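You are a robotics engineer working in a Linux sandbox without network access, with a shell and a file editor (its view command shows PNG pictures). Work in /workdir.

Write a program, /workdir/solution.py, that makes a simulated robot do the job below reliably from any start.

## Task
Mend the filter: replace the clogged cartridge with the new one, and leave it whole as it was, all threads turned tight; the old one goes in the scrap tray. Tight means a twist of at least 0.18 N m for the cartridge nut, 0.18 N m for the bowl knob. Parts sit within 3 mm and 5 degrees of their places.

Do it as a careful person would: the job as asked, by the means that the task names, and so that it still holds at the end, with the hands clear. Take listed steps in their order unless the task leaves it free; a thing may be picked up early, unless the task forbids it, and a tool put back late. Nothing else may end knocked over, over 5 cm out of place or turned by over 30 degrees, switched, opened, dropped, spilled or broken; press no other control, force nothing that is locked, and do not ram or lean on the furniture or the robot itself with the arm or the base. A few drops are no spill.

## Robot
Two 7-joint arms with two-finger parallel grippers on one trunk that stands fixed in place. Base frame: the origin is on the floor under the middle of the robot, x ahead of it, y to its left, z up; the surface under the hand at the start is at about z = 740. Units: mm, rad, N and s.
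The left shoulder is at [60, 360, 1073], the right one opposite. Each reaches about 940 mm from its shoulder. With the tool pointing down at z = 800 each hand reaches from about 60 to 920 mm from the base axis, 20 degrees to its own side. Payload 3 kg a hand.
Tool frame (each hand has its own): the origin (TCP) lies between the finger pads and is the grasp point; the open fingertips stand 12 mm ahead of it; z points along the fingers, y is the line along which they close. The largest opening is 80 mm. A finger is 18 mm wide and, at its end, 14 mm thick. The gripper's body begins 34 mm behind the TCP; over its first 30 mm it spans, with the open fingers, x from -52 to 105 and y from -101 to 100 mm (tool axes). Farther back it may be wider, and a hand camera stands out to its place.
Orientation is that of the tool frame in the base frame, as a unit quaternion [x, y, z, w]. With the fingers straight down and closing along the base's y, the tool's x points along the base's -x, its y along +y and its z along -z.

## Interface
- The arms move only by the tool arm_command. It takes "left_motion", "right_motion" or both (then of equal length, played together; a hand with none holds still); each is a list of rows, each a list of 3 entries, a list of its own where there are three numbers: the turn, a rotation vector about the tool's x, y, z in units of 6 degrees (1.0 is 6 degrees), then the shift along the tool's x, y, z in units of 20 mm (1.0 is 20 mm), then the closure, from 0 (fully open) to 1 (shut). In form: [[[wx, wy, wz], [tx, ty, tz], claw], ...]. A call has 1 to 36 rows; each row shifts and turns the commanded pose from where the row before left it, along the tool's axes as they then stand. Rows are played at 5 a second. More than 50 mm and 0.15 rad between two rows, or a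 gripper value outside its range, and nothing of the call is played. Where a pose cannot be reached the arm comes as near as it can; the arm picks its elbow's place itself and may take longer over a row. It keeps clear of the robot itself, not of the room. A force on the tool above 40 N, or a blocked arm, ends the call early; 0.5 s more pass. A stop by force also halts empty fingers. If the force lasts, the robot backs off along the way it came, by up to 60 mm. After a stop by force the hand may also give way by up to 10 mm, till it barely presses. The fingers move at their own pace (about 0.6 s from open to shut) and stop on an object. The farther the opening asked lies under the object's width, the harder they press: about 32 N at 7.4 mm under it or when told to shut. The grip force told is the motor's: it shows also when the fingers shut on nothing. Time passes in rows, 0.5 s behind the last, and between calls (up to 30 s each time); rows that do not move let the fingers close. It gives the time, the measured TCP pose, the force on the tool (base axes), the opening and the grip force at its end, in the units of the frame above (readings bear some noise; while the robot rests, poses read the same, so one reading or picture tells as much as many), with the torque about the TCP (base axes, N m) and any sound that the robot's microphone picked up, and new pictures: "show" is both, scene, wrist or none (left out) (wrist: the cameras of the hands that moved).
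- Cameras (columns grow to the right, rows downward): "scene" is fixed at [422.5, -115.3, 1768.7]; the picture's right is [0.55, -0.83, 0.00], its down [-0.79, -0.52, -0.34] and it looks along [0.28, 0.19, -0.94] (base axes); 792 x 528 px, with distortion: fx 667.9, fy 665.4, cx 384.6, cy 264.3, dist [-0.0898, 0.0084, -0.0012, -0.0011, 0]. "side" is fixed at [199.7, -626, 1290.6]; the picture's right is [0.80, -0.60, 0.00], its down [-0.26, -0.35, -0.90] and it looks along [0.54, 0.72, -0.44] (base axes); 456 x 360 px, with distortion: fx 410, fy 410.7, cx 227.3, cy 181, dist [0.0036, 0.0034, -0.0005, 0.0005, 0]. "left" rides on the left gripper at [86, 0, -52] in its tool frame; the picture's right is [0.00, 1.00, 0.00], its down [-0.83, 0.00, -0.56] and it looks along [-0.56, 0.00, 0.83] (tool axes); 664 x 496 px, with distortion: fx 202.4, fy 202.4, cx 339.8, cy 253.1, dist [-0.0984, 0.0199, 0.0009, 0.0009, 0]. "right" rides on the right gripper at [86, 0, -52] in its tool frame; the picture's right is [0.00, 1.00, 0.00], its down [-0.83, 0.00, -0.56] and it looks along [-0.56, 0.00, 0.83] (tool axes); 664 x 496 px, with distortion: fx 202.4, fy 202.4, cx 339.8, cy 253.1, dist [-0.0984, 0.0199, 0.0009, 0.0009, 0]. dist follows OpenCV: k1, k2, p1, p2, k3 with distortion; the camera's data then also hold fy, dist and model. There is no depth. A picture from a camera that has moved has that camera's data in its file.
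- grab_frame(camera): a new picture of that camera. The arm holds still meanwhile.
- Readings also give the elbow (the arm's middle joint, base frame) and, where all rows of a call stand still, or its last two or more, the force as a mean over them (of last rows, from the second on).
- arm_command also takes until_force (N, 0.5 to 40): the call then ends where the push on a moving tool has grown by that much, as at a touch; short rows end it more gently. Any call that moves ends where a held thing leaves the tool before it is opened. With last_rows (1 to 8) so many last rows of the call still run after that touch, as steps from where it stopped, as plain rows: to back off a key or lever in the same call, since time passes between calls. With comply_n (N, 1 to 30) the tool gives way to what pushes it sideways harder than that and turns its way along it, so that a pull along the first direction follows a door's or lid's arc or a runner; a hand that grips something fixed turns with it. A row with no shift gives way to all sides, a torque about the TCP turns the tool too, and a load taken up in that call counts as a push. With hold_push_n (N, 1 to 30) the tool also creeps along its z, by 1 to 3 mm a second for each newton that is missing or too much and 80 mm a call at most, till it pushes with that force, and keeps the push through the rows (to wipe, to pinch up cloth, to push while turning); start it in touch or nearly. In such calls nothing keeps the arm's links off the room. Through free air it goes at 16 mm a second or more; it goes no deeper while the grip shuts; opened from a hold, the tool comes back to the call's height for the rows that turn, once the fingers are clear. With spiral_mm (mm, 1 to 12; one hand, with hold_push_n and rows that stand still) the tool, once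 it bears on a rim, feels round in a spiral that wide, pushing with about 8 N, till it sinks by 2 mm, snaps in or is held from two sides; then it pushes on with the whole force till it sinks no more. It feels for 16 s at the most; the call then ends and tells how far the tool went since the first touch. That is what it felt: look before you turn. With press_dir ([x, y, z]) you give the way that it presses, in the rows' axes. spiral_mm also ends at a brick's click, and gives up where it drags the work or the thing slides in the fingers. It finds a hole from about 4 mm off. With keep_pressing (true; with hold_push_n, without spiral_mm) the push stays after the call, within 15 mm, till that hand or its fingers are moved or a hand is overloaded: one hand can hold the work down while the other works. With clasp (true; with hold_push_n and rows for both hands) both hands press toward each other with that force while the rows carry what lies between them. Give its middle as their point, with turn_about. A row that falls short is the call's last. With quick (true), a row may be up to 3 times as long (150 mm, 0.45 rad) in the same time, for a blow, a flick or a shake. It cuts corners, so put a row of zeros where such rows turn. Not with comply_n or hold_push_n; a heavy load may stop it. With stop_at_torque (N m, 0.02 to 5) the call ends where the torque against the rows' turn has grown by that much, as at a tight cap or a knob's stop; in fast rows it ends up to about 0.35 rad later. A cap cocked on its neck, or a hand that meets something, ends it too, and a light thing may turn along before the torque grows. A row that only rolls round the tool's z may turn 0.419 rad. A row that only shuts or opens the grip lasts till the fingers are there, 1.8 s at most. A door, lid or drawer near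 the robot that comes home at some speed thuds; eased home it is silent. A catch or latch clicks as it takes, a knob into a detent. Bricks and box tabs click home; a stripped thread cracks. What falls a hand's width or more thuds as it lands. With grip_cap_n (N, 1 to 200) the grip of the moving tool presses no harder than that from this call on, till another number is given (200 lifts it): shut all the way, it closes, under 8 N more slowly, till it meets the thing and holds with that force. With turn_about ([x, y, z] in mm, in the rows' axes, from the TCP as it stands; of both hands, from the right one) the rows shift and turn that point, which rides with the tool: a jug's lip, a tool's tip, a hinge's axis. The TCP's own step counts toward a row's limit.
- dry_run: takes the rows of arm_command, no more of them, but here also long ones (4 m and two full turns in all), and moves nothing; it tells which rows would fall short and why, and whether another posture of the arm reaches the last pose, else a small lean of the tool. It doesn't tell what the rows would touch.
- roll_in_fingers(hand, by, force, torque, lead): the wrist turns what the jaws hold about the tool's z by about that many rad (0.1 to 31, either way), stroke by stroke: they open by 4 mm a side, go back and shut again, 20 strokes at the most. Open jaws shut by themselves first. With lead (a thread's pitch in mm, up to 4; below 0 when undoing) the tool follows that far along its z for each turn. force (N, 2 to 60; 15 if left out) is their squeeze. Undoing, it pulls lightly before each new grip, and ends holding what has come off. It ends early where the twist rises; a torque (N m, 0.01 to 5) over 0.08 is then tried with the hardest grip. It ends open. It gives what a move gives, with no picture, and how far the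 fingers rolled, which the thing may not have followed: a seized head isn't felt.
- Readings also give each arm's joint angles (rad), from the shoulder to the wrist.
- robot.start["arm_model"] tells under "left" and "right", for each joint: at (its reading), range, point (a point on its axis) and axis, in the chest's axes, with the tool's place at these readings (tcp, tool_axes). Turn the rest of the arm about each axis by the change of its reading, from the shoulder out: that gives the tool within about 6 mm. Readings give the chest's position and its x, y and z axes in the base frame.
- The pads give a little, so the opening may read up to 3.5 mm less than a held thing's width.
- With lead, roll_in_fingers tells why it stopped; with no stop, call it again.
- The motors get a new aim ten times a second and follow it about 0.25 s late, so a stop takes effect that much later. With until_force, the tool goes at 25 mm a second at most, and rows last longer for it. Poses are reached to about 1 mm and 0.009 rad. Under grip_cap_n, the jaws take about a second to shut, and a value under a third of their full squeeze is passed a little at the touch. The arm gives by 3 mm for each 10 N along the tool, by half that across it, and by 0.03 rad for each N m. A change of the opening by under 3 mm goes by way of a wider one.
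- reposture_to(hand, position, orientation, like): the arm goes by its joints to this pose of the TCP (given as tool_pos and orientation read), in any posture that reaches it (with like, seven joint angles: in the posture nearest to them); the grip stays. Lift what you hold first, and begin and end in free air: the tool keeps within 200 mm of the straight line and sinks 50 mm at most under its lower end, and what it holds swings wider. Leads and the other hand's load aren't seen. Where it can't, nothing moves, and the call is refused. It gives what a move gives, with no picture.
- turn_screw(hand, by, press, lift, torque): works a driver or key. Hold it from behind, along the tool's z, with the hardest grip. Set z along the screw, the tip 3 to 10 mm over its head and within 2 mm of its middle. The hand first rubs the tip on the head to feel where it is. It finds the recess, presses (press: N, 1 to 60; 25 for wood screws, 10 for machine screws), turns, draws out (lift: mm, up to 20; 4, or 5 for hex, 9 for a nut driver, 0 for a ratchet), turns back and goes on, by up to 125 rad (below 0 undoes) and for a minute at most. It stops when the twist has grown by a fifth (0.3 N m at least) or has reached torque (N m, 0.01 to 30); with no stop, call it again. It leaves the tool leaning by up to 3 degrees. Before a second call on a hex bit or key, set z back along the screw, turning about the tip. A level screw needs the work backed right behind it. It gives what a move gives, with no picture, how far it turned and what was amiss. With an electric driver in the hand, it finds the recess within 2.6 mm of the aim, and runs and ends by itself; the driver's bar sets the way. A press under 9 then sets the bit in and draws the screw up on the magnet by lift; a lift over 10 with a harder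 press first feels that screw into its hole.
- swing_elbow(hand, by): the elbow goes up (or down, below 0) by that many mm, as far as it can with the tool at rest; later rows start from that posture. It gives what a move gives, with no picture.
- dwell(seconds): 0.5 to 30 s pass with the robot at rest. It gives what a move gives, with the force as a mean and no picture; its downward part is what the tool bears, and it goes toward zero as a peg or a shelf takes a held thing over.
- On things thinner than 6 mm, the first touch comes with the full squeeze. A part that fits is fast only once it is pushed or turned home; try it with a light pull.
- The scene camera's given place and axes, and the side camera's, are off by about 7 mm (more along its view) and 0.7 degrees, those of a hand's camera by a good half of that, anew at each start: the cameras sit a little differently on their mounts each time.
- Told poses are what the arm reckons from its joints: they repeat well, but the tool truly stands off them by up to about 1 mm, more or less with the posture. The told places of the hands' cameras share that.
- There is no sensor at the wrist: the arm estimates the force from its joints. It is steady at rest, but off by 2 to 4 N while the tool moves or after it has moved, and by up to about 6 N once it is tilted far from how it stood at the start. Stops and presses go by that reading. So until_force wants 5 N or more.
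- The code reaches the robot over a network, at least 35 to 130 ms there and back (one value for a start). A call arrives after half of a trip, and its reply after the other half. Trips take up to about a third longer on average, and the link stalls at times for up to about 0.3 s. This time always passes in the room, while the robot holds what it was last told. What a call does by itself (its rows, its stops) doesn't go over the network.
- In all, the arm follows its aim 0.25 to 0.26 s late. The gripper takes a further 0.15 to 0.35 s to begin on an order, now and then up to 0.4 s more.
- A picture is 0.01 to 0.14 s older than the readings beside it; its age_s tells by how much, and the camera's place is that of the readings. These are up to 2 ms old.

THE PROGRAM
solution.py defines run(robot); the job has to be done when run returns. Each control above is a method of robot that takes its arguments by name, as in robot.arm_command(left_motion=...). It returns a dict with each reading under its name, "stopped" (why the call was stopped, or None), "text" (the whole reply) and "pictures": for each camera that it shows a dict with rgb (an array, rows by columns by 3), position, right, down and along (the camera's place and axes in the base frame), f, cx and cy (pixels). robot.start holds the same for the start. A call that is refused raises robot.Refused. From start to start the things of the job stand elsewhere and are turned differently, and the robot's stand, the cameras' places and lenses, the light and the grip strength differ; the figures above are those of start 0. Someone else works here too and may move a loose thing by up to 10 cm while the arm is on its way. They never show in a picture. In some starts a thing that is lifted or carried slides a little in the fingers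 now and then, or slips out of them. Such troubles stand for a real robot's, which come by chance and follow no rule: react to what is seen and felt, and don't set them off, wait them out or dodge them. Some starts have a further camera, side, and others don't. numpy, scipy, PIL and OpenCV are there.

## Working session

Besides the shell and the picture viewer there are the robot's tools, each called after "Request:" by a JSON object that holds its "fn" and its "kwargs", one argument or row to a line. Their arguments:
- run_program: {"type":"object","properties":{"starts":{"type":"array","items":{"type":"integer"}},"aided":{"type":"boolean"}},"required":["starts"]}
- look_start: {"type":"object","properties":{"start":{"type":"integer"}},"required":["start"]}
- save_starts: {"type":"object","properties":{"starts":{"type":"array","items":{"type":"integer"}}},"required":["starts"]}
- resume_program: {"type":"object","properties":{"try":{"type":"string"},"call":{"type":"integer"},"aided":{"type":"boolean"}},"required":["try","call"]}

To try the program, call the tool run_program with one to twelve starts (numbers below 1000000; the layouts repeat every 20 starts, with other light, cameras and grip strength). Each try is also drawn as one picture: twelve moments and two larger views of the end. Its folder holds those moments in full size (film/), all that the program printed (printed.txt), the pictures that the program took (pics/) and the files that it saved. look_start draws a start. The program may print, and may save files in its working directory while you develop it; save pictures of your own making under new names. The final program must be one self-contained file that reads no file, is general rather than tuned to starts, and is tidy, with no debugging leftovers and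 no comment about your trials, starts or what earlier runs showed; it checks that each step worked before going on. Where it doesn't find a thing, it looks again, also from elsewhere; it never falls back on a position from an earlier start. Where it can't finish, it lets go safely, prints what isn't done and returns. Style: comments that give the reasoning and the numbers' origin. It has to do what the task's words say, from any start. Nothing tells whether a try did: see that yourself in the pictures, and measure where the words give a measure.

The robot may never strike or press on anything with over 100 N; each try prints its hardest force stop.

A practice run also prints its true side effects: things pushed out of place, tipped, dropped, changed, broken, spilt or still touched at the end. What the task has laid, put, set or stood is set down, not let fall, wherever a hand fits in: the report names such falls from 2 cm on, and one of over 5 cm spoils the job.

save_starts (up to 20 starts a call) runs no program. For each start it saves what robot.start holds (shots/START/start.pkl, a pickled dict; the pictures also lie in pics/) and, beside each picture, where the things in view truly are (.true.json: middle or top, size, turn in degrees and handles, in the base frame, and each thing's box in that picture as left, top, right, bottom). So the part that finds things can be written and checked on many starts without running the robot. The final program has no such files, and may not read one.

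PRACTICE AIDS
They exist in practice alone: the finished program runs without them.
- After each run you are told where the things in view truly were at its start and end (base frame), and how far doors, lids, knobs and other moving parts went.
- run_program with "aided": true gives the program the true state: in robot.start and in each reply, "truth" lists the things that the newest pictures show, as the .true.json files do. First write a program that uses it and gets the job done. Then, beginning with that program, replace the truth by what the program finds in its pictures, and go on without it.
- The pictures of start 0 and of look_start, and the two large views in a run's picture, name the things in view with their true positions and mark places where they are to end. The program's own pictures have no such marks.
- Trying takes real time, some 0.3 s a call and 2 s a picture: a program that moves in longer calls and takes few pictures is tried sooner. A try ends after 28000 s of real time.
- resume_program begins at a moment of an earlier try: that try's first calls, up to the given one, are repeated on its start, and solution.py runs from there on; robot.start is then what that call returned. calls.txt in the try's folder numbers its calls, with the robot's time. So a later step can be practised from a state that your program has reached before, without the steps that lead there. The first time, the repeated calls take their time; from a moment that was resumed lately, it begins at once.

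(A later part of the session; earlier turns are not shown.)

```bash
cd /workdir && sed -n 420,900p src/d_job.py; cat tr.sh; ls runs | tail -20
```

```text
            if self.on_stud(part):
                return self.lift_off(self.right, part)
            if part in self.fallen:
                self.stand_up(part)
                continue
            with suppress(OutOfReach):
                return self.pick_up(self.right, part, [part.lean])
            self.bring_near(part)
        raise Trouble(f"the {part.name} cannot be gripped")

    def slip_on(self, hand):
        """Lower the held part over the stud, on to its seat or the start of its thread."""
        part = hand.part
        home = at(self.stud, part.seat + part.thread)
        stance = self.stance(hand, part, home + part.hold * UP, [hand.slant])
        for _ in range(3):
            self.travel(hand, self.carrying(hand, at(home, STUD_TIP + 15), stance))
            if abs(self.check_hold(hand)[0]) > 0.1:
                raise Trouble(f"the {part.name} has tilted in the fingers")
            hand.go(self.carrying(hand, at(home, STUD_TIP + 10), stance))
            self.lower(hand, home, stance)
            if hand.foot[2] > home[2] + 2:
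                hand.still(2, hold_push_n=8, spiral_mm=4, press_dir=(-UP @ hand.axes).tolist())
                self.lower(hand, at(hand.foot, home[2]), stance)
            self.check_hold(hand)
            if hand.foot[2] < home[2] + 2.5:
                return self.let_go(hand, home)
            hand.rise(hand.position[2] + STUD_TIP + 15 - hand.foot[2], step=8)
        raise Trouble(f"the {part.name} does not go down over the stud")

    def run_down(self, hand, part):
        """Screw a part down its thread; True if it is then seen on its seat."""
        turns, why = 0.0, ""
        while not why and turns < part.thread / PITCH + 3:
            self.reach_down(hand, part, (hand.yaw, 0))
            rolled, why = hand.roll(by=2.5 * math.tau, force=25, torque=0.3, lead=PITCH)
            turns += rolled / math.tau
            self.feet[part] = at(self.stud, part.seat + max(part.thread - turns * PITCH, 0))
        log("turns", part.name, turns, why)
        self.hover(hand, part, self.over(part), (hand.bearing(self.stud), 0))
        return self.height_on_stud(part) < 2

    def tighten(self, hand, part):
        """Turn a seated part on till it is firm; gives the twist that it bore."""
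        self.feet[part] = at(self.stud, part.seat)
        stance = hand.bearing(self.stud), 0
        self.hover(hand, part, self.over(part), stance)
        self.reach_down(hand, part, stance)

        def step():
            """The twist reads true only at rest, so the hand turns by steps."""
            hand.go((hand.aim, hand.yaw - 0.04, 0))
            return hand.twist

        slack = np.mean([step() for _ in range(6)])
        hand.shut(part)
        twists = [0.0, 0.0]
        # The flats slip by every 0.5 rad, so a longer turn would bring no more.
        while len(twists) < 18 and np.mean(twists[-2:]) < FIRM:
            twists.append(step() - slack)
        log("twists", part.name, slack, np.round(twists, 2))
        hand.open(part)
        hand.rise(self.over(part)[2])
        return np.convolve(twists, [0.5, 0.5]).max()

    # ---- the steps

    def take_off(self, part):
        self.take(part)
        self.put_aside(self.right)

    def scrap(self, part):
        if self.in_tray(part):
            return
        hand = self.right
        self.take(part)
        # From 100 mm short of the tray, the camera sees all of it past the cartridge.
        yaw, lean = self.stance(hand, part, at(self.tray, TRAY_FLOOR + part.hold), [hand.slant])
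        self.travel(hand, (at(self.tray, OVER + part.hold) + 100 * level(yaw), yaw, lean))
        rim = find_tray(hand.look())
        log("tray", rim is not None and rim.mean(0), self.tray)
        if rim is not None:
            self.rim = rim
        self.set_down(hand, at(self.tray, TRAY_FLOOR))
        self.track(self.look_at(self.tray))
        if not self.in_tray(part):
            raise Trouble(f"the {part.name} stands beside the tray")

    def put_on(self, part):
        hand = self.right
        if self.on_stud(part):
            stance = self.stance(hand, part, self.feet[part] + part.hold * UP, [part.lean])
            self.hover(hand, part, self.over(part), stance)
        else:
            self.take(part)
            self.slip_on(hand)
        if self.height_on_stud(part) > part.thread + 2.5 or part.thread and not self.run_down(hand, part):
            self.lift_off(hand, part)
            raise Trouble(f"the {part.name} did not go down to its seat")
        if part.thread and not any(self.tighten(hand, part) > TIGHT + 0.07 for _ in range(3)):
            raise Trouble(f"the {part.name} does not get tight")

    def empty_hands(self, part):
        for hand in (self.left, self.right):
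            if hand.part:
                self.put_aside(hand)
            elif hand.gap < gap_for(part):
                hand.open(part)

    def persist(self, step, part):
        """Do a step; after a failure, see where the part now is and go on from there."""
        for attempt in range(TRIES):
            try:
                if attempt:
                    self.empty_hands(part)
                    self.search(part)
                return step(part)
            except (Trouble, self.robot.Refused) as trouble:
                print("Trouble:", trouble)
        raise Trouble(f"{TRIES} tries with the {part.name} have failed")

    def withdraw(self):
        """Lower whatever is still held till it bears, let go, and draw the hands back."""
        for hand in (self.left, self.right):
            with suppress(Trouble, self.robot.Refused):
                if hand.part:
                    self.put_aside(hand)
            with suppress(Trouble, self.robot.Refused):
                if hand.part:
                    self.lower(hand, at(hand.foot, BENCH), (hand.yaw, hand.lean))
            with suppress(Trouble, self.robot.Refused):
                hand.open(NEW)
                self.rest(hand)


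def run(robot):
    job = Job(robot)
    steps = [(job.take_off, KNOB), (job.take_off, BOWL), (job.take_off, NUT), (job.scrap, OLD),
             (job.put_on, NEW), (job.put_on, NUT), (job.put_on, BOWL), (job.put_on, KNOB)]
    try:
        job.survey()
        job.measure_filter()
        while steps:
            job.persist(*steps[0])
            del steps[0]
        print("Done: the new cartridge is in, the filter is closed and tight, the old one is in the tray.")
    except (Trouble, robot.Refused) as trouble:
        print(f"Giving up: {trouble}.  Not done:",
              ", ".join(f"{step.__name__.replace('_', ' ')} the {part.name}" for step, part in steps))
    job.withdraw()
#!/bin/bash
# tr.sh run pattern before after max
grep -v -E '^[0-9]+ grab_frame' runs/$1/printed.txt | sed -E 's/ arm_ / /; s/ Mz \S+//; s/\(right hand\)//; s/; the commanded pose is now the measured one//; s/ +/ /g; s/\.0([],])/\1/g; s/\(None, 0, array\(\[0., 0., 1.\]\)\)//g; s/array//g' | grep -E -m${5:-1} -B${3:-5} -A${4:-5} "$2" | cut -c1-${W:-230}
013_start2
013_start3
013_start4
013_start5
013_start6
013_start7
013_start8
013_start9
014_start0
014_start1
014_start10
014_start12
014_start13
014_start17
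014_start18
014_start19
014_start2
014_start5
014_start7
014_start9
```

Request:
{"fn": "run_program", "kwargs": {
  "starts": [9,13,17,18,1,10,19,6,15,11,16,14],
  "aided": true
}}

```text
start 9: the program ran to its end; ended at 1269 s after 304 calls; force stops 0; side effects: none; picture: runs/015_start9/film.png
truly, at the start (base frame, mm): new cartridge middle [515.0, 290.0, 766.0], turned -89.0 degrees; filter bowl middle [550.0, 70.0, 818.0], turned -90.0 degrees; cartridge nut middle [550.0, 70.0, 830.0], turned -90.0 degrees; bowl knob middle [550.0, 70.0, 879.0], turned -90.0 degrees; clogged cartridge middle [550.0, 70.0, 796.0], turned -90.0 degrees; scrap tray top [555.0, -210.0, 744.0], turned -90.0 degrees; scrap tray middle [555.0, -210.0, 757.0], turned -90.0 degrees; filter leaflet middle [804.0, -9.0, 873.0], turned -97.0 degrees
truly, at the end (base frame, mm): new cartridge middle [550.0, 71.0, 796.0], turned -115.0 degrees; filter bowl middle [550.0, 71.0, 818.0], turned -90.0 degrees; cartridge nut middle [550.0, 70.0, 830.0], turned 83.0 degrees; bowl knob middle [550.0, 70.0, 879.0], turned 139.0 degrees; clogged cartridge middle [554.0, -209.0, 770.0], turned -114.0 degrees; scrap tray top [555.0, -210.0, 744.0], turned -90.0 degrees; scrap tray middle [555.0, -210.0, 757.0], turned -90.0 degrees
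                                                                                                                                                                                                                                                                                                                                                                                                                                                                                                                                                                                                                                                                                                                                                                                                                                                                                                                                                                                                                                                                                                                                                                                                                                                                                                                                                                                                                                                                                                                                                                                                                                                                                                                                                                                                                                                                                                                                                                                                                                                                                                                                                                                                                                                                                                                                                                                                                                                                                                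                                         cpu 42 | Trouble: the cartridge nut has fallen over | DONE

start 13: the program ran to its end; ended at 1175 s after 352 calls; force stops 0; side effects: none; picture: runs/015_start13/film.png
truly, at the start (base frame, mm): new cartridge middle [462.0, -31.0, 766.0], turned 83.0 degrees; filter bowl middle [550.0, -80.0, 818.0], turned -90.0 degrees; cartridge nut middle [550.0, -80.0, 830.0], turned -90.0 degrees; bowl knob middle [550.0, -80.0, 879.0], turned -90.0 degrees; clogged cartridge middle [550.0, -80.0, 796.0], turned -90.0 degrees; scrap tray top [555.0, -360.0, 744.0], turned -90.0 degrees; scrap tray middle [555.0, -360.0, 757.0], turned -90.0 degrees
truly, at the end (base frame, mm): new cartridge middle [550.0, -80.0, 796.0], turned 91.0 degrees; filter bowl middle [551.0, -79.0, 818.0], turned -93.0 degrees; cartridge nut middle [550.0, -80.0, 830.0], turned 161.0 degrees; bowl knob middle [550.0, -80.0, 879.0], turned 130.0 degrees; clogged cartridge middle [554.0, -357.0, 770.0], turned -119.0 degrees; scrap tray top [555.0, -360.0, 744.0], turned -90.0 degrees; scrap tray middle [555.0, -360.0, 757.0], turned -90.0 degrees
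                                                                                                                                                                                                                                                                                                                                                                                                                                                                                                                                                                                                                                                                                                                                                                                                                                                                                                                                                                                                                                                                                                                                                                                                                                                                                                                                                                                                                                                                                                                                                                                                                                                                                                                                                                                                                                                                                                                                                                                                                                                                                                                                                                                                                                                                                                                                                                                                                                                              cpu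 58 | Trouble: the cartridge nut has slipped out of the fingers | Trouble: the cartridge nut has slipped out of the fingers | DONE

start 17: the program ran to its end; ended at 2685 s after 450 calls; force stops 0; side effects: none; picture: runs/015_start17/film.png
truly, at the start (base frame, mm): new cartridge middle [738.0, 132.0, 766.0], turned 106.0 degrees; filter bowl middle [700.0, 20.0, 818.0], turned -90.0 degrees; cartridge nut middle [700.0, 20.0, 830.0], turned -90.0 degrees; bowl knob middle [700.0, 20.0, 879.0], turned -90.0 degrees; clogged cartridge middle [700.0, 20.0, 796.0], turned -90.0 degrees; scrap tray top [705.0, -260.0, 744.0], turned -90.0 degrees; scrap tray middle [705.0, -260.0, 757.0], turned -90.0 degrees
truly, at the end (base frame, mm): new cartridge middle [700.0, 21.0, 796.0], turned -174.0 degrees; filter bowl middle [700.0, 20.0, 818.0], turned -90.0 degrees; cartridge nut middle [700.0, 20.0, 830.0], turned -77.0 degrees; bowl knob middle [700.0, 20.0, 879.0], turned 121.0 degrees; clogged cartridge middle [706.0, -255.0, 770.0], turned -117.0 degrees; scrap tray top [705.0, -260.0, 744.0], turned -90.0 degrees
                                                                                                                                                                                                                                                                                                                                                                                                                                                                                                                                                                                                                                                                                                                                                                                                                                                                                                                                                                                                                                                                                                                                                                                                                                                                  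                                                                                                                                                                                                                                                                                                                                                                                                                                                                                                                                                                                                                                                                                                                                                                                                                                                                                                                                                                                                                                                                                         cpu 63 | Trouble: the cartridge nut does not come off its thread | Trouble: the cartridge nut does not come off its thread | Trouble: the cartridge nut does not come off its thread | Trouble: the cartridge nut has fallen over | DONE

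start 18: the program ran to its end; ended at 712 s after 227 calls; force stops 0; side effects: none; picture: runs/015_start18/film.png
truly, at the start (base frame, mm): new cartridge middle [551.0, 126.0, 766.0], turned 43.0 degrees; filter bowl middle [700.0, 70.0, 818.0], turned -90.0 degrees; cartridge nut middle [700.0, 70.0, 830.0], turned -90.0 degrees; bowl knob middle [700.0, 70.0, 879.0], turned -90.0 degrees; clogged cartridge middle [700.0, 70.0, 796.0], turned -90.0 degrees; scrap tray top [705.0, -210.0, 744.0], turned -90.0 degrees; scrap tray middle [705.0, -210.0, 757.0], turned -90.0 degrees
truly, at the end (base frame, mm): new cartridge middle [700.0, 71.0, 796.0], turned 37.0 degrees; filter bowl middle [481.0, -50.0, 788.0], turned -88.0 degrees; cartridge nut middle [563.0, -223.0, 748.0], turned 149.0 degrees; bowl knob middle [577.0, -83.0, 753.0], turned 149.0 degrees; clogged cartridge middle [705.0, -210.0, 770.0], turned -105.0 degrees; scrap tray top [705.0, -210.0, 744.0], turned -90.0 degrees
                                                                                                                                                                                                                                                                                                                                                                                                                                                                                                                                                                                                                                                                                                                                                                                                                                                                                                                                                                                                                                                                                                                                                                                                                                                                                                                                                                                                      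                                                                                                                                                                                                                                                                                                                                                                                                                                                                                                                                                                                                                                                                    cpu 60 | Trouble: the cartridge nut has fallen over | Trouble: the cartridge nut has fallen over | Trouble: the cartridge nut has fallen over | Trouble: the cartridge nut has fallen over | Trouble: the cartridge nut has fallen over | Trouble: the cartridge nut has fallen over | Trouble: the cartridge nut has fallen over | Trouble: the cartridge nut has fallen over | Giving up: 8 tries with the cartridge nut have failed.  Not done: put on the cartridge nut, put on the filter bowl, put on the bowl knob

start 1: the program ran to its end; ended at 1212 s after 348 calls; force stops 0; side effects: none; picture: runs/015_start1/film.png
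truly, at the start (base frame, mm): new cartridge middle [595.0, 28.0, 766.0], turned -88.0 degrees; filter bowl middle [650.0, -80.0, 818.0], turned -90.0 degrees; cartridge nut middle [650.0, -80.0, 830.0], turned -90.0 degrees; bowl knob middle [650.0, -80.0, 879.0], turned -90.0 degrees; clogged cartridge middle [650.0, -80.0, 796.0], turned -90.0 degrees; scrap tray top [655.0, -360.0, 744.0], turned -90.0 degrees; scrap tray middle [655.0, -360.0, 757.0], turned -90.0 degrees
truly, at the end (base frame, mm): new cartridge middle [650.0, -79.0, 796.0], turned -99.0 degrees; filter bowl middle [650.0, -79.0, 818.0], turned -90.0 degrees; cartridge nut middle [650.0, -80.0, 830.0], turned 115.0 degrees; bowl knob middle [650.0, -80.0, 879.0], turned 120.0 degrees; clogged cartridge middle [657.0, -359.0, 770.0], turned -115.0 degrees; scrap tray top [655.0, -360.0, 744.0], turned -90.0 degrees; scrap tray middle [655.0, -360.0, 757.0], turned -90.0 degrees
                                                                                                                                                                                                                                                                                                                                                                                                                                                                                                                                                                                                                                                                                                                                                                                                                                                                                                                                                                                                                                                                                                                                                                                                                                                                                                                                                                                                                                                                             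                                                                                                                                                                                                                                                                                                                                                                                                                                                                                                                                                                                                                                                                                                                                                                                                                                                                                                                                                                                 cpu 65 | Trouble: the new cartridge has slipped out of the fingers | Trouble: the new cartridge has slipped out of the fingers | DONE

start 10: the program ran to its end; ended at 1171 s after 368 calls; force stops 0; side effects: none; picture: runs/015_start10/film.png
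truly, at the start (base frame, mm): new cartridge middle [595.0, 359.0, 766.0], turned 100.0 degrees; filter bowl middle [650.0, 20.0, 818.0], turned -90.0 degrees; cartridge nut middle [650.0, 20.0, 830.0], turned -90.0 degrees; bowl knob middle [650.0, 20.0, 879.0], turned -90.0 degrees; clogged cartridge middle [650.0, 20.0, 796.0], turned -90.0 degrees; scrap tray top [655.0, -260.0, 744.0], turned -90.0 degrees; scrap tray middle [655.0, -260.0, 757.0], turned -90.0 degrees
truly, at the end (base frame, mm): new cartridge middle [650.0, 21.0, 796.0], turned 110.0 degrees; filter bowl middle [651.0, 21.0, 818.0], turned -90.0 degrees; cartridge nut middle [650.0, 20.0, 830.0], turned 141.0 degrees; bowl knob middle [650.0, 20.0, 879.0], turned 127.0 degrees; clogged cartridge middle [654.0, -260.0, 770.0], turned -113.0 degrees; scrap tray top [655.0, -260.0, 744.0], turned -90.0 degrees; scrap tray middle [655.0, -260.0, 757.0], turned -90.0 degrees
                                                                                                                                                                                                                                                                                                                                                                                                                                                                                                                                                                                                                                                                                                                                                                                                                                                                                                                                                                                                                                                                                                                                                                                                                                                                                                                                                                                                                                                                                    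                                                                                                                                                                                                                                                                                                                                                                                                                                                                                                                                                                                                                                                                                                                                                                                                                                                                                                                                                                          cpu 61 | Trouble: the cartridge nut has slipped out of the fingers | Trouble: the new cartridge has slipped out of the fingers | DONE

start 19: the program ran to its end; ended at 1209 s after 334 calls; force stops 0; side effects: none; picture: runs/015_start19/film.png
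truly, at the start (base frame, mm): new cartridge middle [756.0, 216.0, 766.0], turned -157.0 degrees; filter bowl middle [700.0, 20.0, 818.0], turned -90.0 degrees; cartridge nut middle [700.0, 20.0, 830.0], turned -90.0 degrees; bowl knob middle [700.0, 20.0, 879.0], turned -90.0 degrees; clogged cartridge middle [700.0, 20.0, 796.0], turned -90.0 degrees; scrap tray top [705.0, -260.0, 744.0], turned -90.0 degrees; scrap tray middle [705.0, -260.0, 757.0], turned -90.0 degrees
truly, at the end (base frame, mm): new cartridge middle [700.0, 21.0, 796.0], turned -178.0 degrees; filter bowl middle [699.0, 20.0, 818.0], turned -90.0 degrees; cartridge nut middle [700.0, 20.0, 830.0], turned 112.0 degrees; bowl knob middle [700.0, 20.0, 879.0], turned 115.0 degrees; clogged cartridge middle [704.0, -258.0, 770.0], turned -111.0 degrees; scrap tray top [705.0, -260.0, 744.0], turned -90.0 degrees
                                                                                                                                                                                                                                                                                                                                                                                                                                                                                                                                                                                                                                                                                                                                                                                                                                                                                                                                                                                                                                                                                                                                                                                                                                                                                                                                                                                                                                                                                                                                                  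                                                                                                                                                                                                                                                                                                                                                                                                                                                                                                                                                                                                                                                                                                                                                                                                                                                                                                                                                                                                                                    cpu 48 | DONE

start 6: the program ran to its end; ended at 1155 s after 304 calls; force stops 0; side effects: none; picture: runs/015_start6/film.png
truly, at the start (base frame, mm): new cartridge middle [820.0, 229.0, 766.0], turned -99.0 degrees; filter bowl middle [750.0, 20.0, 818.0], turned -90.0 degrees; cartridge nut middle [750.0, 20.0, 830.0], turned -90.0 degrees; bowl knob middle [750.0, 20.0, 879.0], turned -90.0 degrees; clogged cartridge middle [750.0, 20.0, 796.0], turned -90.0 degrees; scrap tray top [755.0, -260.0, 744.0], turned -90.0 degrees; scrap tray middle [755.0, -260.0, 757.0], turned -90.0 degrees
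truly, at the end (base frame, mm): new cartridge middle [750.0, 21.0, 796.0], turned -103.0 degrees; filter bowl middle [751.0, 20.0, 818.0], turned -90.0 degrees; cartridge nut middle [750.0, 20.0, 830.0], turned 114.0 degrees; bowl knob middle [750.0, 20.0, 879.0], turned 110.0 degrees; clogged cartridge middle [756.0, -258.0, 770.0], turned -111.0 degrees; scrap tray top [755.0, -260.0, 744.0], turned -90.0 degrees
                                                                                                                                                                                                                                                                                                                                                                                                                                                                                                                                                                                                                                                                                                                                                                                                                                                                                                                                                                                                                                                                                                                                                                                                                                                                                                                                                                                                                                                                                                                                                                                                                                                                                                                                                                                                                                                                                                                                                                                                                                                         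                                                                                                                                                                                                                                                                                                                                                                                                                                                                                                                             cpu 50 | DONE

start 15: the program ran to its end; ended at 1145 s after 304 calls; force stops 0; side effects: none; picture: runs/015_start15/film.png
truly, at the start (base frame, mm): new cartridge middle [455.0, 135.0, 766.0], turned -71.0 degrees; filter bowl middle [550.0, 20.0, 818.0], turned -90.0 degrees; cartridge nut middle [550.0, 20.0, 830.0], turned -90.0 degrees; bowl knob middle [550.0, 20.0, 879.0], turned -90.0 degrees; clogged cartridge middle [550.0, 20.0, 796.0], turned -90.0 degrees; scrap tray top [555.0, -260.0, 744.0], turned -90.0 degrees; scrap tray middle [555.0, -260.0, 757.0], turned -90.0 degrees; filter leaflet middle [891.0, 132.0, 873.0], turned -95.0 degrees
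truly, at the end (base frame, mm): new cartridge middle [550.0, 20.0, 796.0], turned -39.0 degrees; filter bowl middle [551.0, 20.0, 818.0], turned -90.0 degrees; cartridge nut middle [550.0, 20.0, 830.0], turned 146.0 degrees; bowl knob middle [550.0, 20.0, 879.0], turned 142.0 degrees; clogged cartridge middle [553.0, -259.0, 770.0], turned -116.0 degrees; scrap tray top [555.0, -260.0, 744.0], turned -90.0 degrees; scrap tray middle [555.0, -260.0, 757.0], turned -90.0 degrees
                                                                                                                                                                                                                                                                                                                                                                                                                                                                                                                                                                                                                                                                                                                                                                                                                                                                                                                                                                                                                                                                                                                                                                                                                                                                                                                                                                                                                                                                                                                                                                                                                                                                                                                                                                                                                                                                                                                                                                                          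                                                                                                                                                                                                                                                                                                                                                                                                                                                                                                                                                                                            cpu 47 | DONE

start 11: the program ran to its end; ended at 1219 s after 348 calls; force stops 0; side effects: none; picture: runs/015_start11/film.png
truly, at the start (base frame, mm): new cartridge middle [498.0, 187.0, 766.0], turned -42.0 degrees; filter bowl middle [600.0, 20.0, 818.0], turned -90.0 degrees; cartridge nut middle [600.0, 20.0, 830.0], turned -90.0 degrees; bowl knob middle [600.0, 20.0, 879.0], turned -90.0 degrees; clogged cartridge middle [600.0, 20.0, 796.0], turned -90.0 degrees; scrap tray top [605.0, -260.0, 744.0], turned -90.0 degrees; scrap tray middle [605.0, -260.0, 757.0], turned -90.0 degrees
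truly, at the end (base frame, mm): new cartridge middle [600.0, 21.0, 796.0], turned -86.0 degrees; filter bowl middle [601.0, 20.0, 818.0], turned -91.0 degrees; cartridge nut middle [600.0, 20.0, 830.0], turned 138.0 degrees; bowl knob middle [600.0, 20.0, 879.0], turned 121.0 degrees; clogged cartridge middle [602.0, -258.0, 770.0], turned -114.0 degrees; scrap tray top [605.0, -260.0, 744.0], turned -90.0 degrees; scrap tray middle [605.0, -260.0, 757.0], turned -90.0 degrees
                                                                                                                                                                                                                                                                                                                                                                                                                                                                                                                                                                                                                                                                                                                                                                                                                                                                                                                                                                                                                                                                                                                                                                                                                                                                                                                                                                                                                                                                                                                                                                                                                                                                                                                                                                                                                                                                                                                                                                                          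                                                                                                                                                                                                                                                                                                                                                       cpu 61 | Trouble: the cartridge nut has fallen over | Trouble: the cartridge nut has fallen over | Trouble: the cartridge nut has fallen over | Trouble: the cartridge nut has fallen over | Trouble: the filter bowl is not where it stood | DONE

start 16: the program ran to its end; ended at 1171 s after 281 calls; force stops 0; side effects: none; picture: runs/015_start16/film.png
truly, at the start (base frame, mm): new cartridge middle [694.0, 176.0, 766.0], turned -62.0 degrees; filter bowl middle [750.0, -80.0, 818.0], turned -90.0 degrees; cartridge nut middle [750.0, -80.0, 830.0], turned -90.0 degrees; bowl knob middle [750.0, -80.0, 879.0], turned -90.0 degrees; clogged cartridge middle [750.0, -80.0, 796.0], turned -90.0 degrees; scrap tray top [755.0, -360.0, 744.0], turned -90.0 degrees
truly, at the end (base frame, mm): new cartridge middle [750.0, -79.0, 796.0], turned -74.0 degrees; filter bowl middle [751.0, -80.0, 818.0], turned -89.0 degrees; cartridge nut middle [750.0, -80.0, 830.0], turned 112.0 degrees; bowl knob middle [750.0, -80.0, 879.0], turned 111.0 degrees; clogged cartridge middle [755.0, -356.0, 770.0], turned -112.0 degrees; scrap tray top [755.0, -360.0, 744.0], turned -90.0 degrees
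                                                                                                                                                                                                                                                                                                                                                                                                                                                                                                                                                                                                                                                                                                                                                                                                                                                                                                                                                                                                                                                                                                                                                                                                                                                                                                                                                                                                                                                                                                                                                                                                                                                                                                                                                                                                                                                                                                                                                                                                                                                                                                                                                                                                                                                                                                                                                                                                                                                                                                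                                                                                      cpu 41 | DONE

start 14: the program ran to its end; ended at 1099 s after 292 calls; force stops 0; side effects: none; picture: runs/015_start14/film.png
truly, at the start (base frame, mm): new cartridge middle [688.0, 51.0, 766.0], turned -127.0 degrees; filter bowl middle [650.0, -80.0, 818.0], turned -90.0 degrees; cartridge nut middle [650.0, -80.0, 830.0], turned -90.0 degrees; bowl knob middle [650.0, -80.0, 879.0], turned -90.0 degrees; clogged cartridge middle [650.0, -80.0, 796.0], turned -90.0 degrees; scrap tray top [655.0, -360.0, 744.0], turned -90.0 degrees; scrap tray middle [655.0, -360.0, 757.0], turned -90.0 degrees
truly, at the end (base frame, mm): new cartridge middle [650.0, -79.0, 796.0], turned -163.0 degrees; filter bowl middle [649.0, -81.0, 818.0], turned -95.0 degrees; cartridge nut middle [650.0, -80.0, 830.0], turned 121.0 degrees; bowl knob middle [650.0, -80.0, 879.0], turned 119.0 degrees; clogged cartridge middle [655.0, -359.0, 770.0], turned -115.0 degrees; scrap tray top [655.0, -360.0, 744.0], turned -90.0 degrees; scrap tray middle [655.0, -360.0, 757.0], turned -90.0 degrees
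                                                                                                                                                                                                                                                                                                                                                                                                                                                                                                                                                                                                                                                                                                                                                                                                                                                                                                                                                                                                                                                                                                                                                                                                                                                                                                                                                                                                                                                                                                                                                                                                                                                                                                                                                                                                                                                                                                                                                                                                                                                                                                                                                                                                                                                                                                                                                                                                                                                                                                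                                                                                      cpu 42 | DONE
```

```bash
cd /workdir; cp -r src old/src_015; grep -h -A1 "## confirm" runs/015_*/printed.txt | grep -E "confirm|fallen" | sed -E 's/ +/ /g' | awk '/confirm/{if(p)print p; p=$3" "$4" "$NF; next} /fallen/{print p, "fallen", $NF; p=""}' | sort | uniq -c | sort -k2,3 -k4,4n | awk '{print}' | column -c 200 | head -100
```

```text
bash: column: command not found
```

```bash
cd /workdir && W=260 ./tr.sh 015_start17 "does not come off" 45 3 1
```

```text
54 [281.1] [11] r p [699.9, 20.7, 996.7] yl 0.04 0.004 F [1.4, -0.2, -2.6] op 37.6 39.2 q [-0, 1.2, 0.5] el [291, -223, 1259] 
 T: filter bowl [700, 20, 951] yaw -90.0 tilt 0 rel [0.1, -0.7, -45.7]
 T: filter bowl [700, 20, 950] yaw -90.0 tilt 0
 ## hold filter bowl same 0.77 fit 0.77 0 [-0.4 -0.02 0. ] [699.9 20.68 902.7 ]
 ## stance right filter bowl 0.01 0.0 0.01 56.0
57 [284.6] [7] r p [513, -39.2, 994.5] yl 0.01 -0.004 F [1.7, -0.2, -2.6] op 37.6 38.8 q [-0, 0.9, 0.6] el [155, -294, 1378] 
 T: filter bowl [513, -40, 948] yaw -92.0 tilt 1 rel [0, -0.8, -46.5]
58 [287.5] [11] r p [512.8, -39.7, 874.7] yl 0.01 -0.004 F [1.4, -0.6, -2.8] op 37.6 39.5 q [-0, 0.6, 0.6] el [207, -261, 1347] 
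 T: filter bowl [513, -40, 828] yaw -92.0 tilt 1 rel [0.2, -0.3, -46.7]
 T: filter bowl [513, -40, 828] yaw -92.0 tilt 0
 ## hold filter bowl same 0.77 fit 0.73 0 [-2.8 -0.03 0.8 ] [511.15 -39.18 781.51]
60 [291.9] [17, 7] r p [514.1, -39.7, 834.1] yl 0.01 -0.002 F [1.3, -1.3, -0.7] op 37.6 39.1 q [-0, 0.5, 0.6] el [227, -248, 1330] stopped in row 16 : TOUCH
 T: filter bowl [514, -40, 788] yaw -92.0 tilt 0 rel [-0.1, -0.3, -46.1]
61 [293.1] [1] r p [513.6, -40.5, 834.1] yl 0.01 0.006 F [1.9, -0.4, -0.7] op 63.5 0.1 q [-0, 0.5, 0.6] el [228, -249, 1330] 
 T: filter bowl [514, -41, 788] yaw -92.0 tilt 0 rel [0.4, -0.5, -46.1]
62 [294.1] [2] r p [513.5, -40.5, 858] yl 0.01 0.006 F [0.7, -0.2, -1.7] op 63.5 0.1 q [-0, 0.6, 0.6] el [216, -257, 1341] 
 ## confirm filter bowl [513.38 -40.52 740. ] [-1.69 -0.99 0. ] 0.73
 ## fallen 0.0
 ## stance right cartridge nut 0.03 0.0 0.04 47.43
65 [296.4] [5] r p [512.9, -40.7, 917.8] yl 0.01 0.006 F [2.1, 0.1, -1.6] op 53.6 0.0 q [-0, 0.7, 0.6] el [187, -275, 1361] 
66 [298.4] [7] r p [700.3, 20.8, 918.1] yl 0.03 0.002 F [0.5, 0, -1.2] op 53.6 0.1 q [-0, 1.1, 0.5] el [304, -220, 1239] 
67 [300.2] [5] r p [700, 20.8, 859.6] yl 0.04 -0.000 F [0.8, -0.6, -1.3] op 53.6 0.0 q [-0, 1, 0.5] el [314, -214, 1216] 
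 ## on stud cartridge nut 0.15 0.79
69 [301.6] [3, 7] r p [700, 20.6, 849.1] yl 0.04 -0.008 F [1.7, 0.1, -0.3] op 53.6 0.0 q [-0, 0.9, 0.5] el [316, -212, 1212] 
70 [302.8] [3, 7] r p [700.2, 20.4, 844.6] yl 0.04 -0.000 F [1.5, -0.5, -0.3] op 53.6 0.1 q [-0, 0.9, 0.5] el [318, -212, 1209] 
71 [356] roll ['right', -12.57, 30, 0.7, -1] r p [700.1, 20.7, 846.8] yl -3.11 0.008 F [0, 0.2, -1.5] op 44.1 0.0 q [-0.5, 1, -2.4] el [348, -266, 1195] fingers rolled: -12.566 | strokes: 5
 T: cartridge nut [700, 20, 832] yaw -92.0 tilt 0 rel [-0.1, -0.7, -14.8]
72 [357] [2, 7] r p [699.9, 21.1, 844.8] yl -3.11 0.002 F [0.8, 0, -1.6] op 44.1 0.1 q [-0.5, 1, -2.4] el [349, -266, 1193] 
73 [418.4] roll ['right', -12.57, 30, 0.7, -1] r p [699.4, 20.8, 846.7] yl -3.11 0.004 F [1.4, -0.3, 0] op 44.5 0.0 q [-0.5, 1, -2.4] el [347, -264, 1195] fingers rolled: -12.566 | strokes: 5
 T: cartridge nut [700, 20, 834] yaw -93.0 tilt 0 rel [0.6, -0.8, -12.7]
74 [420.2] [2, 7] r p [699.7, 20.7, 844.2] yl -3.11 0.002 F [0.7, 0.3, -1.5] op 44.5 0.2 q [-0.5, 1, -2.4] el [348, -266, 1195] 
75 [482.7] roll ['right', -12.57, 30, 0.7, -1] r p [700, 20.7, 847.6] yl -3.11 -0.000 F [1.1, -0.9, -0.2] op 44.1 0.1 q [-0.5, 1, -2.4] el [347, -264, 1195] fingers rolled: -12.566 | strokes: 5
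 T: cartridge nut [700, 20, 836] yaw -96.0 tilt 0 rel [0, -0.7, -11.6]
76 [483.7] [2, 7] r p [699.8, 20.6, 845.2] yl -3.11 -0.002 F [1.3, -0.7, -0.6] op 44.1 0.1 q [-0.5, 1, -2.4] el [348, -266, 1195] 
77 [548.2] roll ['right', -12.57, 30, 0.7, -1] r p [699.7, 21, 847.2] yl -3.11 0.000 F [1.3, 0, -1.5] op 43.7 0.1 q [-0.5, 1, -2.4] el [348, -266, 1196] fingers rolled: -12.566 | strokes: 5
 T: cartridge nut [700, 20, 836] yaw -102.0 tilt 0 rel [0.3, -1, -11.2]
78 [549.2] [2, 7] r p [699.7, 20.8, 845.6] yl -3.11 0.000 F [0.4, 0.3, -1.1] op 43.7 0.1 q [-0.5, 1, -2.4] el [348, -266, 1195] 
79 [616.6] roll ['right', -12.57, 30, 0.7, -1] r p [699.7, 20.7, 851.8] yl -3.11 0.006 F [1.3, -0.7, -1.9] op 42.9 0.1 q [-0.5, 1, -2.4] el [346, -266, 1199] fingers rolled: -12.566 | strokes: 5
 T: cartridge nut [700, 20, 836] yaw -98.0 tilt 0 rel [0.3, -0.7, -15.8]
80 [618.4] [5, 7] r p [699.8, 21.1, 845.7] yl -3.11 0.000 F [1.4, 0.2, 0.6] op 42.9 0.1 q [-0.5, 1, -2.4] el [348, -265, 1195] 
81 [685.8] roll ['right', -12.57, 30, 0.7, -1] r p [699.5, 20.7, 850.7] yl -3.11 0.014 F [2, -0.5, -0.6] op 43.7 0.0 q [-0.5, 1, -2.4] el [346, -266, 1200] fingers rolled: -12.566 | strokes: 5
82 [687.2] [4, 7] r p [700.1, 20.6, 845] yl -3.11 0.002 F [1, -0.7, 0.2] op 43.7 0.1 q [-0.5, 1, -2.4] el [348, -265, 1195] 
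83 [753.6] roll ['right', -12.57, 30, 0.7, -1] r p [700, 20.6, 850.7] yl -3.10 0.010 F [0.4, -0.2, -1.3] op 43.7 0.1 q [-0.5, 1, -2.4] el [346, -265, 1199] fingers rolled: -12.566 | strokes: 5
84 [755] [4, 7] r p [699.5, 21.1, 845.2] yl -3.10 0.004 F [1.4, -0.2, -0.6] op 43.7 0.0 q [-0.5, 1, -2.4] el [348, -265, 1196] 
85 [821] roll ['right', -12.57, 30, 0.7, -1] r p [699.5, 20.8, 850.6] yl -3.11 0.008 F [1.2, 0.7, -1.4] op 43.7 0.0 q [-0.5, 1, -2.4] el [346, -266, 1199] fingers rolled: -12.566 | strokes: 5
Trouble: the cartridge nut does not come off its thread
86 [822.3] [1] r p [699.5, 20.8, 850.6] yl -3.11 0.008 F [1.4, 0.2, -0.8] op 54.0 0.2 q [-0.5, 1, -2.4] el [346, -266, 1199] 
87 [824.1] [6] r p [699.4, 20.7, 917.6] yl -3.11 0.008 F [0.4, 0.7, -2] op 54.0 0.0 q [-0.5, 1.1, -2.4] el [333, -270, 1227] 
88 [829.7] [25] r p [664.7, 0.8, 973.3] yl 0.00 -0.004 F [1.3, -0.9, -2] op 54.0 0.2 q [-0, 1.1, 0.6] el [268, -242, 1295] 
```

```bash
cd /workdir && for r in runs/015_*; do echo $r $(grep -E "roll \['right', -" $r/printed.txt | sed -E 's/.*r p \[[^,]+, [^,]+, ([0-9.]+)\].*fingers rolled: (\S+).*/\1:\2/' | head -12 | tr '\n' ' '); done; grep -h "still held" runs/015_start17/printed.txt | cut -c1-420; grep -h -A1 "## confirm" runs/015_*/printed.txt | grep -E "confirm|fallen" | sed -E 's/ +/ /g' | awk '/confirm/{if(p)print p; p=$3" "$4" "$NF; next} /fallen/{print p, "f", $NF; p=""}' | sort | uniq | awk '{k=$1" "$2; if(k!=q){printf "\n%s: ",k; q=k}; printf "%s/%s ", $3,$5}'
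```

```text
runs/015_start1 886.9:-12.566 889.2:-12.566 890.6:-12.566 896.3:-4.189 846.9:-12.566 847.8:-12.566 847.2:-12.566 850.5:-4.189
runs/015_start10 886.0:-12.566 888.8:-12.566 891.8:-12.566 895.5:-4.363 847.2:-12.566 846.9:-12.566 847.4:-12.566 850.6:-4.363
runs/015_start11 886.8:-12.566 888.8:-12.566 890.4:-12.566 896.5:-4.363 846.5:-12.566 847.5:-12.566 846.7:-12.566 850.6:-4.363
runs/015_start13 888.1:-12.566 890.1:-12.566 893.6:-12.566 897.5:-4.363 848.2:-12.566 848.4:-12.566 848.7:-12.566 850.4:-4.363
runs/015_start14 887.4:-12.566 889.0:-12.566 890.9:-12.566 897.0:-4.189 847.1:-12.566 847.0:-12.566 846.8:-12.566 850.9:-4.189
runs/015_start15 886.3:-12.566 888.8:-12.566 890.4:-12.566 896.8:-4.538 846.4:-12.566 846.9:-12.566 846.5:-12.566 850.3:-4.538
runs/015_start16 885.9:-12.566 888.7:-12.566 890.6:-12.566 896.1:-4.014 846.4:-12.566 846.2:-12.566 846.6:-12.566 849.8:-4.014
runs/015_start17 888.2:-12.566 889.0:-12.566 891.9:-12.566 896.6:-4.189 846.8:-12.566 846.7:-12.566 847.6:-12.566 847.2:-12.566 851.8:-12.566 850.7:-12.566 850.7:-12.566 850.6:-12.566
runs/015_start18 886.7:-12.566 890.3:-12.566 891.3:-12.566 897.3:-4.189 846.8:-12.566 847.8:-12.566 847.3:-12.566 850.3:-4.189
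runs/015_start19 887.9:-12.566 889.7:-12.566 891.6:-12.566 896.6:-4.189 846.3:-12.566 846.1:-12.566 847.8:-12.566 849.7:-4.189
runs/015_start6 886.6:-12.566 888.9:-12.566 891.2:-12.566 897.1:-4.014 846.2:-12.566 847.2:-12.566 846.7:-12.566 850.7:-4.014
runs/015_start9 886.4:-12.566 889.5:-12.566 891.4:-12.566 896.3:-4.538 846.5:-12.566 846.4:-12.566 846.7:-12.566 848.8:-12.06 851.5:-8.203
26 [236.2] roll ['right', -12.57, 30, 0.7, -1.0] r p [699.5, 20.0, 896.6] yl -2.04 0.004 F [0.9, -0.6, -1.1] Mz -0.13 op 32.7 26.7 q [-0.6, 1.1, -3.4] el [347, -286, 1209] fingers rolled: -4.189 | strokes: 2 | stopped: it has come off its thread and is still held
155 [2014.8] roll ['right', -12.57, 30, 0.7, -1.0] r p [699.4, 20.4, 855.4] yl 2.23 0.001 F [2.0, 0.6, -2.4] Mz -0.02 op 28.1 39.4 q [-0.4, 1.0, -1.5] el [337, -252, 1207] fingers rolled: -11.624 | strokes: 6 | stopped: it has come off its thread and is still held

bowl knob: 0.73/0.67 0.74/0.63 0.74/0.65 0.74/0.66 0.75/0.64 0.76/0.63 0.76/0.64 0.76/0.65 0.76/0.66 0.76/0.67 0.77/0.64 0.77/0.65 0.77/0.66 0.77/0.67 0.78/0.65 0.78/0.66 0.79/0.65 0.79/0.66 0.8/0.65 0.8/0.66 0.84/0.73 0.85/0.73 0.85/0.74 0.86/0.73 0.86/0.74 0.86/0.75 0.87/0.74 0.87/0.75 
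cartridge nut: 0.84/0.43 0.84/0.53 0.85/0.48 0.85/0.54 0.85/0.87 0.86/0.46 0.86/0.48 0.86/0.58 0.86/0.86 0.86/0.9 0.87/0.46 0.87/0.47 0.87/0.48 0.87/0.5 0.87/0.58 0.87/0.85 0.87/0.88 0.87/0.89 0.87/0.9 0.87/0.91 0.87/0.92 0.88/0.5 0.88/0.51 0.88/0.52 0.88/0.53 0.88/0.54 0.88/0.55 0.88/0.57 0.88/0.58 0.88/0.89 0.88/0.9 0.88/0.91 0.88/0.92 0.89/0.55 0.89/0.56 0.89/0.62 0.89/0.9 0.89/0.91 0.9/0.9 
clogged cartridge: 0.85/0.54 0.87/0.49 0.87/0.51 0.88/0.53 0.89/0.48 0.89/0.49 0.89/0.52 0.89/0.53 0.89/0.54 0.9/0.52 0.91/0.51 0.92/0.51 
filter bowl: 0.16/ 0.66/0.0 0.67/0.0 0.68/0.0 0.69/0.0 0.7/0.0 0.71/0.0 0.72/0.0 0.73/0.0 0.74/0.0 
new cartridge: 0.7/0.32 0.7/0.33 0.7/0.34 0.7/0.35 0.72/0.43 0.73/0.35 0.74/0.4 0.74/0.5 0.75/0.49 0.77/0.41 0.77/0.45 0.77/0.51 0.78/0.45 0.78/0.47 0.78/0.49 0.78/0.51 0.79/0.45 0.79/0.49 0.79/0.5 0.8/0.41 0.8/0.42 0.8/0.43 0.81/0.43 0.81/0.47 0.81/0.5 0.81/0.53 0.82/0.52 0.83/0.54 0.83/0.58 0.84/0.45 0.84/0.58 0.84/0.64 0.86/0.51 0.88/0.52 0.89/0.48 0.9/0.57 0.91/0.5 0.91/0.52 0.91/0.53 0.92/0.53 0.92/0.54 0.93/0.53 0.93/0.55 0.94/0.54 
```

```bash
cd /workdir && W=260 ./tr.sh 015_start11 "bowl is not where" 8 12 1; W=260 ./tr.sh 015_start18 "has fallen over" 10 22 1
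```

```text
248 [928.6] [7] r p [415.9, -44.3, 922.6] yl 0.02 -0.002 F [0.8, 1.2, -0.2] op 64.4 0.1 q [-0, 0.6, 0.7] el [128, -301, 1387] 
249 [929.4] [1] r p [416.4, -44.3, 922.8] yl 0.02 0.008 F [-0.2, 0, -0.7] op 64.4 0.1 q [0, 0.6, 0.7] el [129, -300, 1387] 
 ## confirm filter bowl [415.81 -44.45 740. ] [-0.02 0.2 0. ] 0.7
 ## fallen 0.0
 ## stance right filter bowl 0.02 0.0 0.02 56.0
252 [932.5] [6] r p [415.8, -44.4, 858.5] yl 0.02 0.002 F [-0.2, -0.7, 1.1] op 64.4 0.0 q [-0.1, 0.5, 0.7] el [169, -274, 1369] 
 T: filter bowl [334, -51, 788] yaw -90.0 tilt 0
 ## confirm filter bowl [428.68 -33.94 740. ] [12.87 10.51 0. ] 0.16
Trouble: the filter bowl is not where it stood
254 [934.4] [5] r p [416, -44.6, 918] yl 0.02 0.002 F [-0.1, 0.7, -1.4] op 64.4 0.1 q [-0, 0.6, 0.7] el [132, -299, 1386] 
255 [935.6] [3] r p [385.8, -71.8, 971.9] yl 0.00 -0.004 F [2.5, 0.8, 0.8] op 64.4 0.0 q [0, 0.8, 0.7] el [70, -340, 1399] 
256 [936.4] [1] r p [385.9, -71.6, 971.9] yl 0.00 -0.002 F [1.2, 0.1, 0.7] op 64.4 0.0 q [0, 0.8, 0.7] el [71, -339, 1399] 
 ## spot filter bowl (([600.3 , 19.77, 764.8 ]), 0.31, ([0., 0., 1.])) (([ 510.8, -203.2, 740. ]), 0.46, ([0., 0., 1.])) 
 ## stance right filter bowl 0.03 0 0.03 68.0
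259 [939.8] [7] r p [511.1, -203.1, 917.7] yl 0.04 0.002 F [-1.1, -0.1, 0.8] op 64.4 0.1 q [0, 0.6, 0.3] el [151, -328, 1385] 
260 [941.2] [4] r p [510.8, -203, 875.3] yl 0.03 0.002 F [-0.2, 0.3, 1.2] op 64.4 0.0 q [0, 0.5, 0.3] el [179, -315, 1374] 
 ## spot filter bowl (([600.3 , 19.77, 771.4 ]), 0.24, ([0., 0., 1.])) (([ 522.8, -232.8, 740. ]), 0.29, ([0., 0., 1.])) 
262 [943.2] [4] r p [511, -202.5, 918.4] yl 0.03 0.002 F [1.2, 0.4, -1] op 64.4 0.0 q [0, 0.6, 0.3] el [150, -328, 1385] 
263 [944.9] [5] r p [415.2, -150.3, 971.1] yl -0.00 0.000 F [0.3, -1.3, -0.3] op 64.4 0.2 q [0, 0.8, 0.5] el [58, -356, 1400] 
264 [945.7] [1] r p [416, -150, 972.3] yl 0.00 -0.002 F [0.3, -0.9, -0.6] op 64.4 0.0 q [0, 0.8, 0.5] el [58, -356, 1400] 
 ## spot filter bowl (([600.3 , 19.77, 770.2 ]), 0.32, ([0., 0., 1.])) (([335.2, -50.6, 740. ]), 0.67, ([0., 0., 1.])) 
 ## hold new cartridge same 0.77 fit 0.77 0 [0. 0. 0.2] [700.42 71.67 770.5 ]
146 [599.5] [1] r p [699.7, 71.3, 812] yl -1.30 0.695 F [2.2, 0.1, -0.8] op 79.5 0.1 q [0.8, 0.9, 1.3] el [344, -230, 1167] 
147 [600.6] [3] r p [698.6, 70.7, 843.8] yl -1.30 0.695 F [0.9, -1.2, -2.2] op 79.5 0.1 q [0.8, 0.9, 1.3] el [338, -233, 1188] 
 ## on stud new cartridge 0.6 0.83
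 ## stance right cartridge nut -0.03 0.0 0.1 16.0
150 [603] [7] r p [698.8, 70.9, 918.2] yl -1.30 0.695 F [2.6, 0.6, -1.4] op 53.6 0.1 q [0.7, 1, 1.4] el [323, -241, 1225] 
151 [606.1] [12] r p [565.6, -222.7, 920.8] yl -0.03 0.000 F [0.7, -0.4, 0.2] op 53.6 0.0 q [0, 0.7, 0.3] el [184, -324, 1373] 
152 [606.9] [1] r p [564.7, -221.3, 920.9] yl -0.03 0.000 F [0.2, -0.2, -0.2] op 53.6 0.0 q [0, 0.7, 0.3] el [183, -324, 1373] 
 ## confirm cartridge nut [ 563.1 -223.15 740. ] [-1.12 -1.61 0. ] 0.88
 ## fallen 0.91
Trouble: the cartridge nut has fallen over
154 [609.6] [3] r p [526.2, -232.8, 971.4] yl -0.00 -0.004 F [-0.4, -1.5, 0] op 53.6 0.1 q [-0, 0.8, 0.3] el [123, -344, 1393] 
155 [610.4] [1] r p [526.3, -232.7, 971.6] yl -0.00 -0.002 F [-0.3, -1.5, -0.9] op 53.6 0.0 q [-0, 0.8, 0.3] el [124, -343, 1393] 
 ## spot cartridge nut (([699.89, 70.94, 823.95]), 0.18, ([0., 0., 1.])) (([ 562.8, -223.6, 740. ]), 0.9, ([0., 0., 1.])) (([ 560. , -222.6, 756. ]), 0.91, ([ 0., 0., -1.]))
 ## stance right cartridge nut -0.04 0 0.04 49.55
158 [614.6] [3] r p [562.9, -222.7, 918.1] yl -0.03 0.004 F [0.8, -2, 0] op 53.6 0.0 q [0, 0.7, 0.3] el [184, -324, 1373] 
159 [617.4] [11] r p [562.1, -223.6, 796.4] yl -0.04 0.004 F [0.3, 0.1, 0.8] op 53.6 0.1 q [0, 0.4, 0.3] el [259, -301, 1325] 
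 ## spot cartridge nut (([699.89, 70.94, 816.95]), 0, ([0., 0., 1.])) (([ 563.4, -221.8, 740. ]), 0.88, ([0., 0., 1.])) (([ 557. , -221.6, 756. ]), 0.66, ([ 0., 0., -1.]))
 ## stance right cartridge nut -0.03 0.0 0.03 16.08
162 [622.4] [11] r p [563.7, -220.7, 921.4] yl -0.04 0.004 F [0.8, -1.8, -1.2] op 53.6 0.0 q [0, 0.7, 0.3] el [183, -324, 1373] 
 ## confirm cartridge nut [ 563.35 -223.03 740. ] [-0.05 -1.23 0. ] 0.88
 ## fallen 0.91
Trouble: the cartridge nut has fallen over
164 [625] [3] r p [524.8, -231.9, 972] yl 0.00 0.002 F [0.1, -2.7, -0.5] op 53.6 0.2 q [-0, 0.8, 0.3] el [123, -343, 1393] 
165 [625.8] [1] r p [524.7, -232.2, 971.9] yl 0.00 0.004 F [-0.6, -0.2, 1.6] op 53.6 0.0 q [-0, 0.8, 0.3] el [123, -343, 1393] 
 ## spot cartridge nut (([699.89, 70.94, 816.95]), 0.2, ([0., 0., 1.])) (([ 563. , -223.6, 740. ]), 0.91, ([0., 0., 1.])) (([ 560.2, -222.8, 756. ]), 0.91, ([ 0., 0., -1.]))
 ## stance right cartridge nut -0.04 0 0.04 49.69
168 [630.1] [3] r p [563.6, -223.6, 917.9] yl -0.04 0.000 F [1.6, -1.1, 1.1] op 53.6 0.1 q [0, 0.7, 0.3] el [184, -324, 1373] 
169 [632.9] [11] r p [563.8, -222.8, 796.1] yl -0.04 -0.002 F [0.5, 0.6, 1.3] op 53.6 0.1 q [0.1, 0.4, 0.3] el [259, -297, 1324] 
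 ## spot cartridge nut (([699.89, 70.94, 816.95]), 0, ([0., 0., 1.])) (([ 563.6, -221.6, 740. ]), 0.88, ([0., 0., 1.])) (([ 557.2, -221.4, 756. ]), 0.66, ([ 0., 0., -1.]))
 ## stance right cartridge nut -0.03 0.0 0.03 16.0
172 [637.1] [11] r p [562.9, -222.7, 920.9] yl -0.04 -0.002 F [0, -1.5, -0.9] op 53.6 0.1 q [0, 0.7, 0.3] el [181, -323, 1374] 
 ## confirm cartridge nut [ 563.37 -223.21 740. ] [-0.23 -1.61 0. ] 0.88
```

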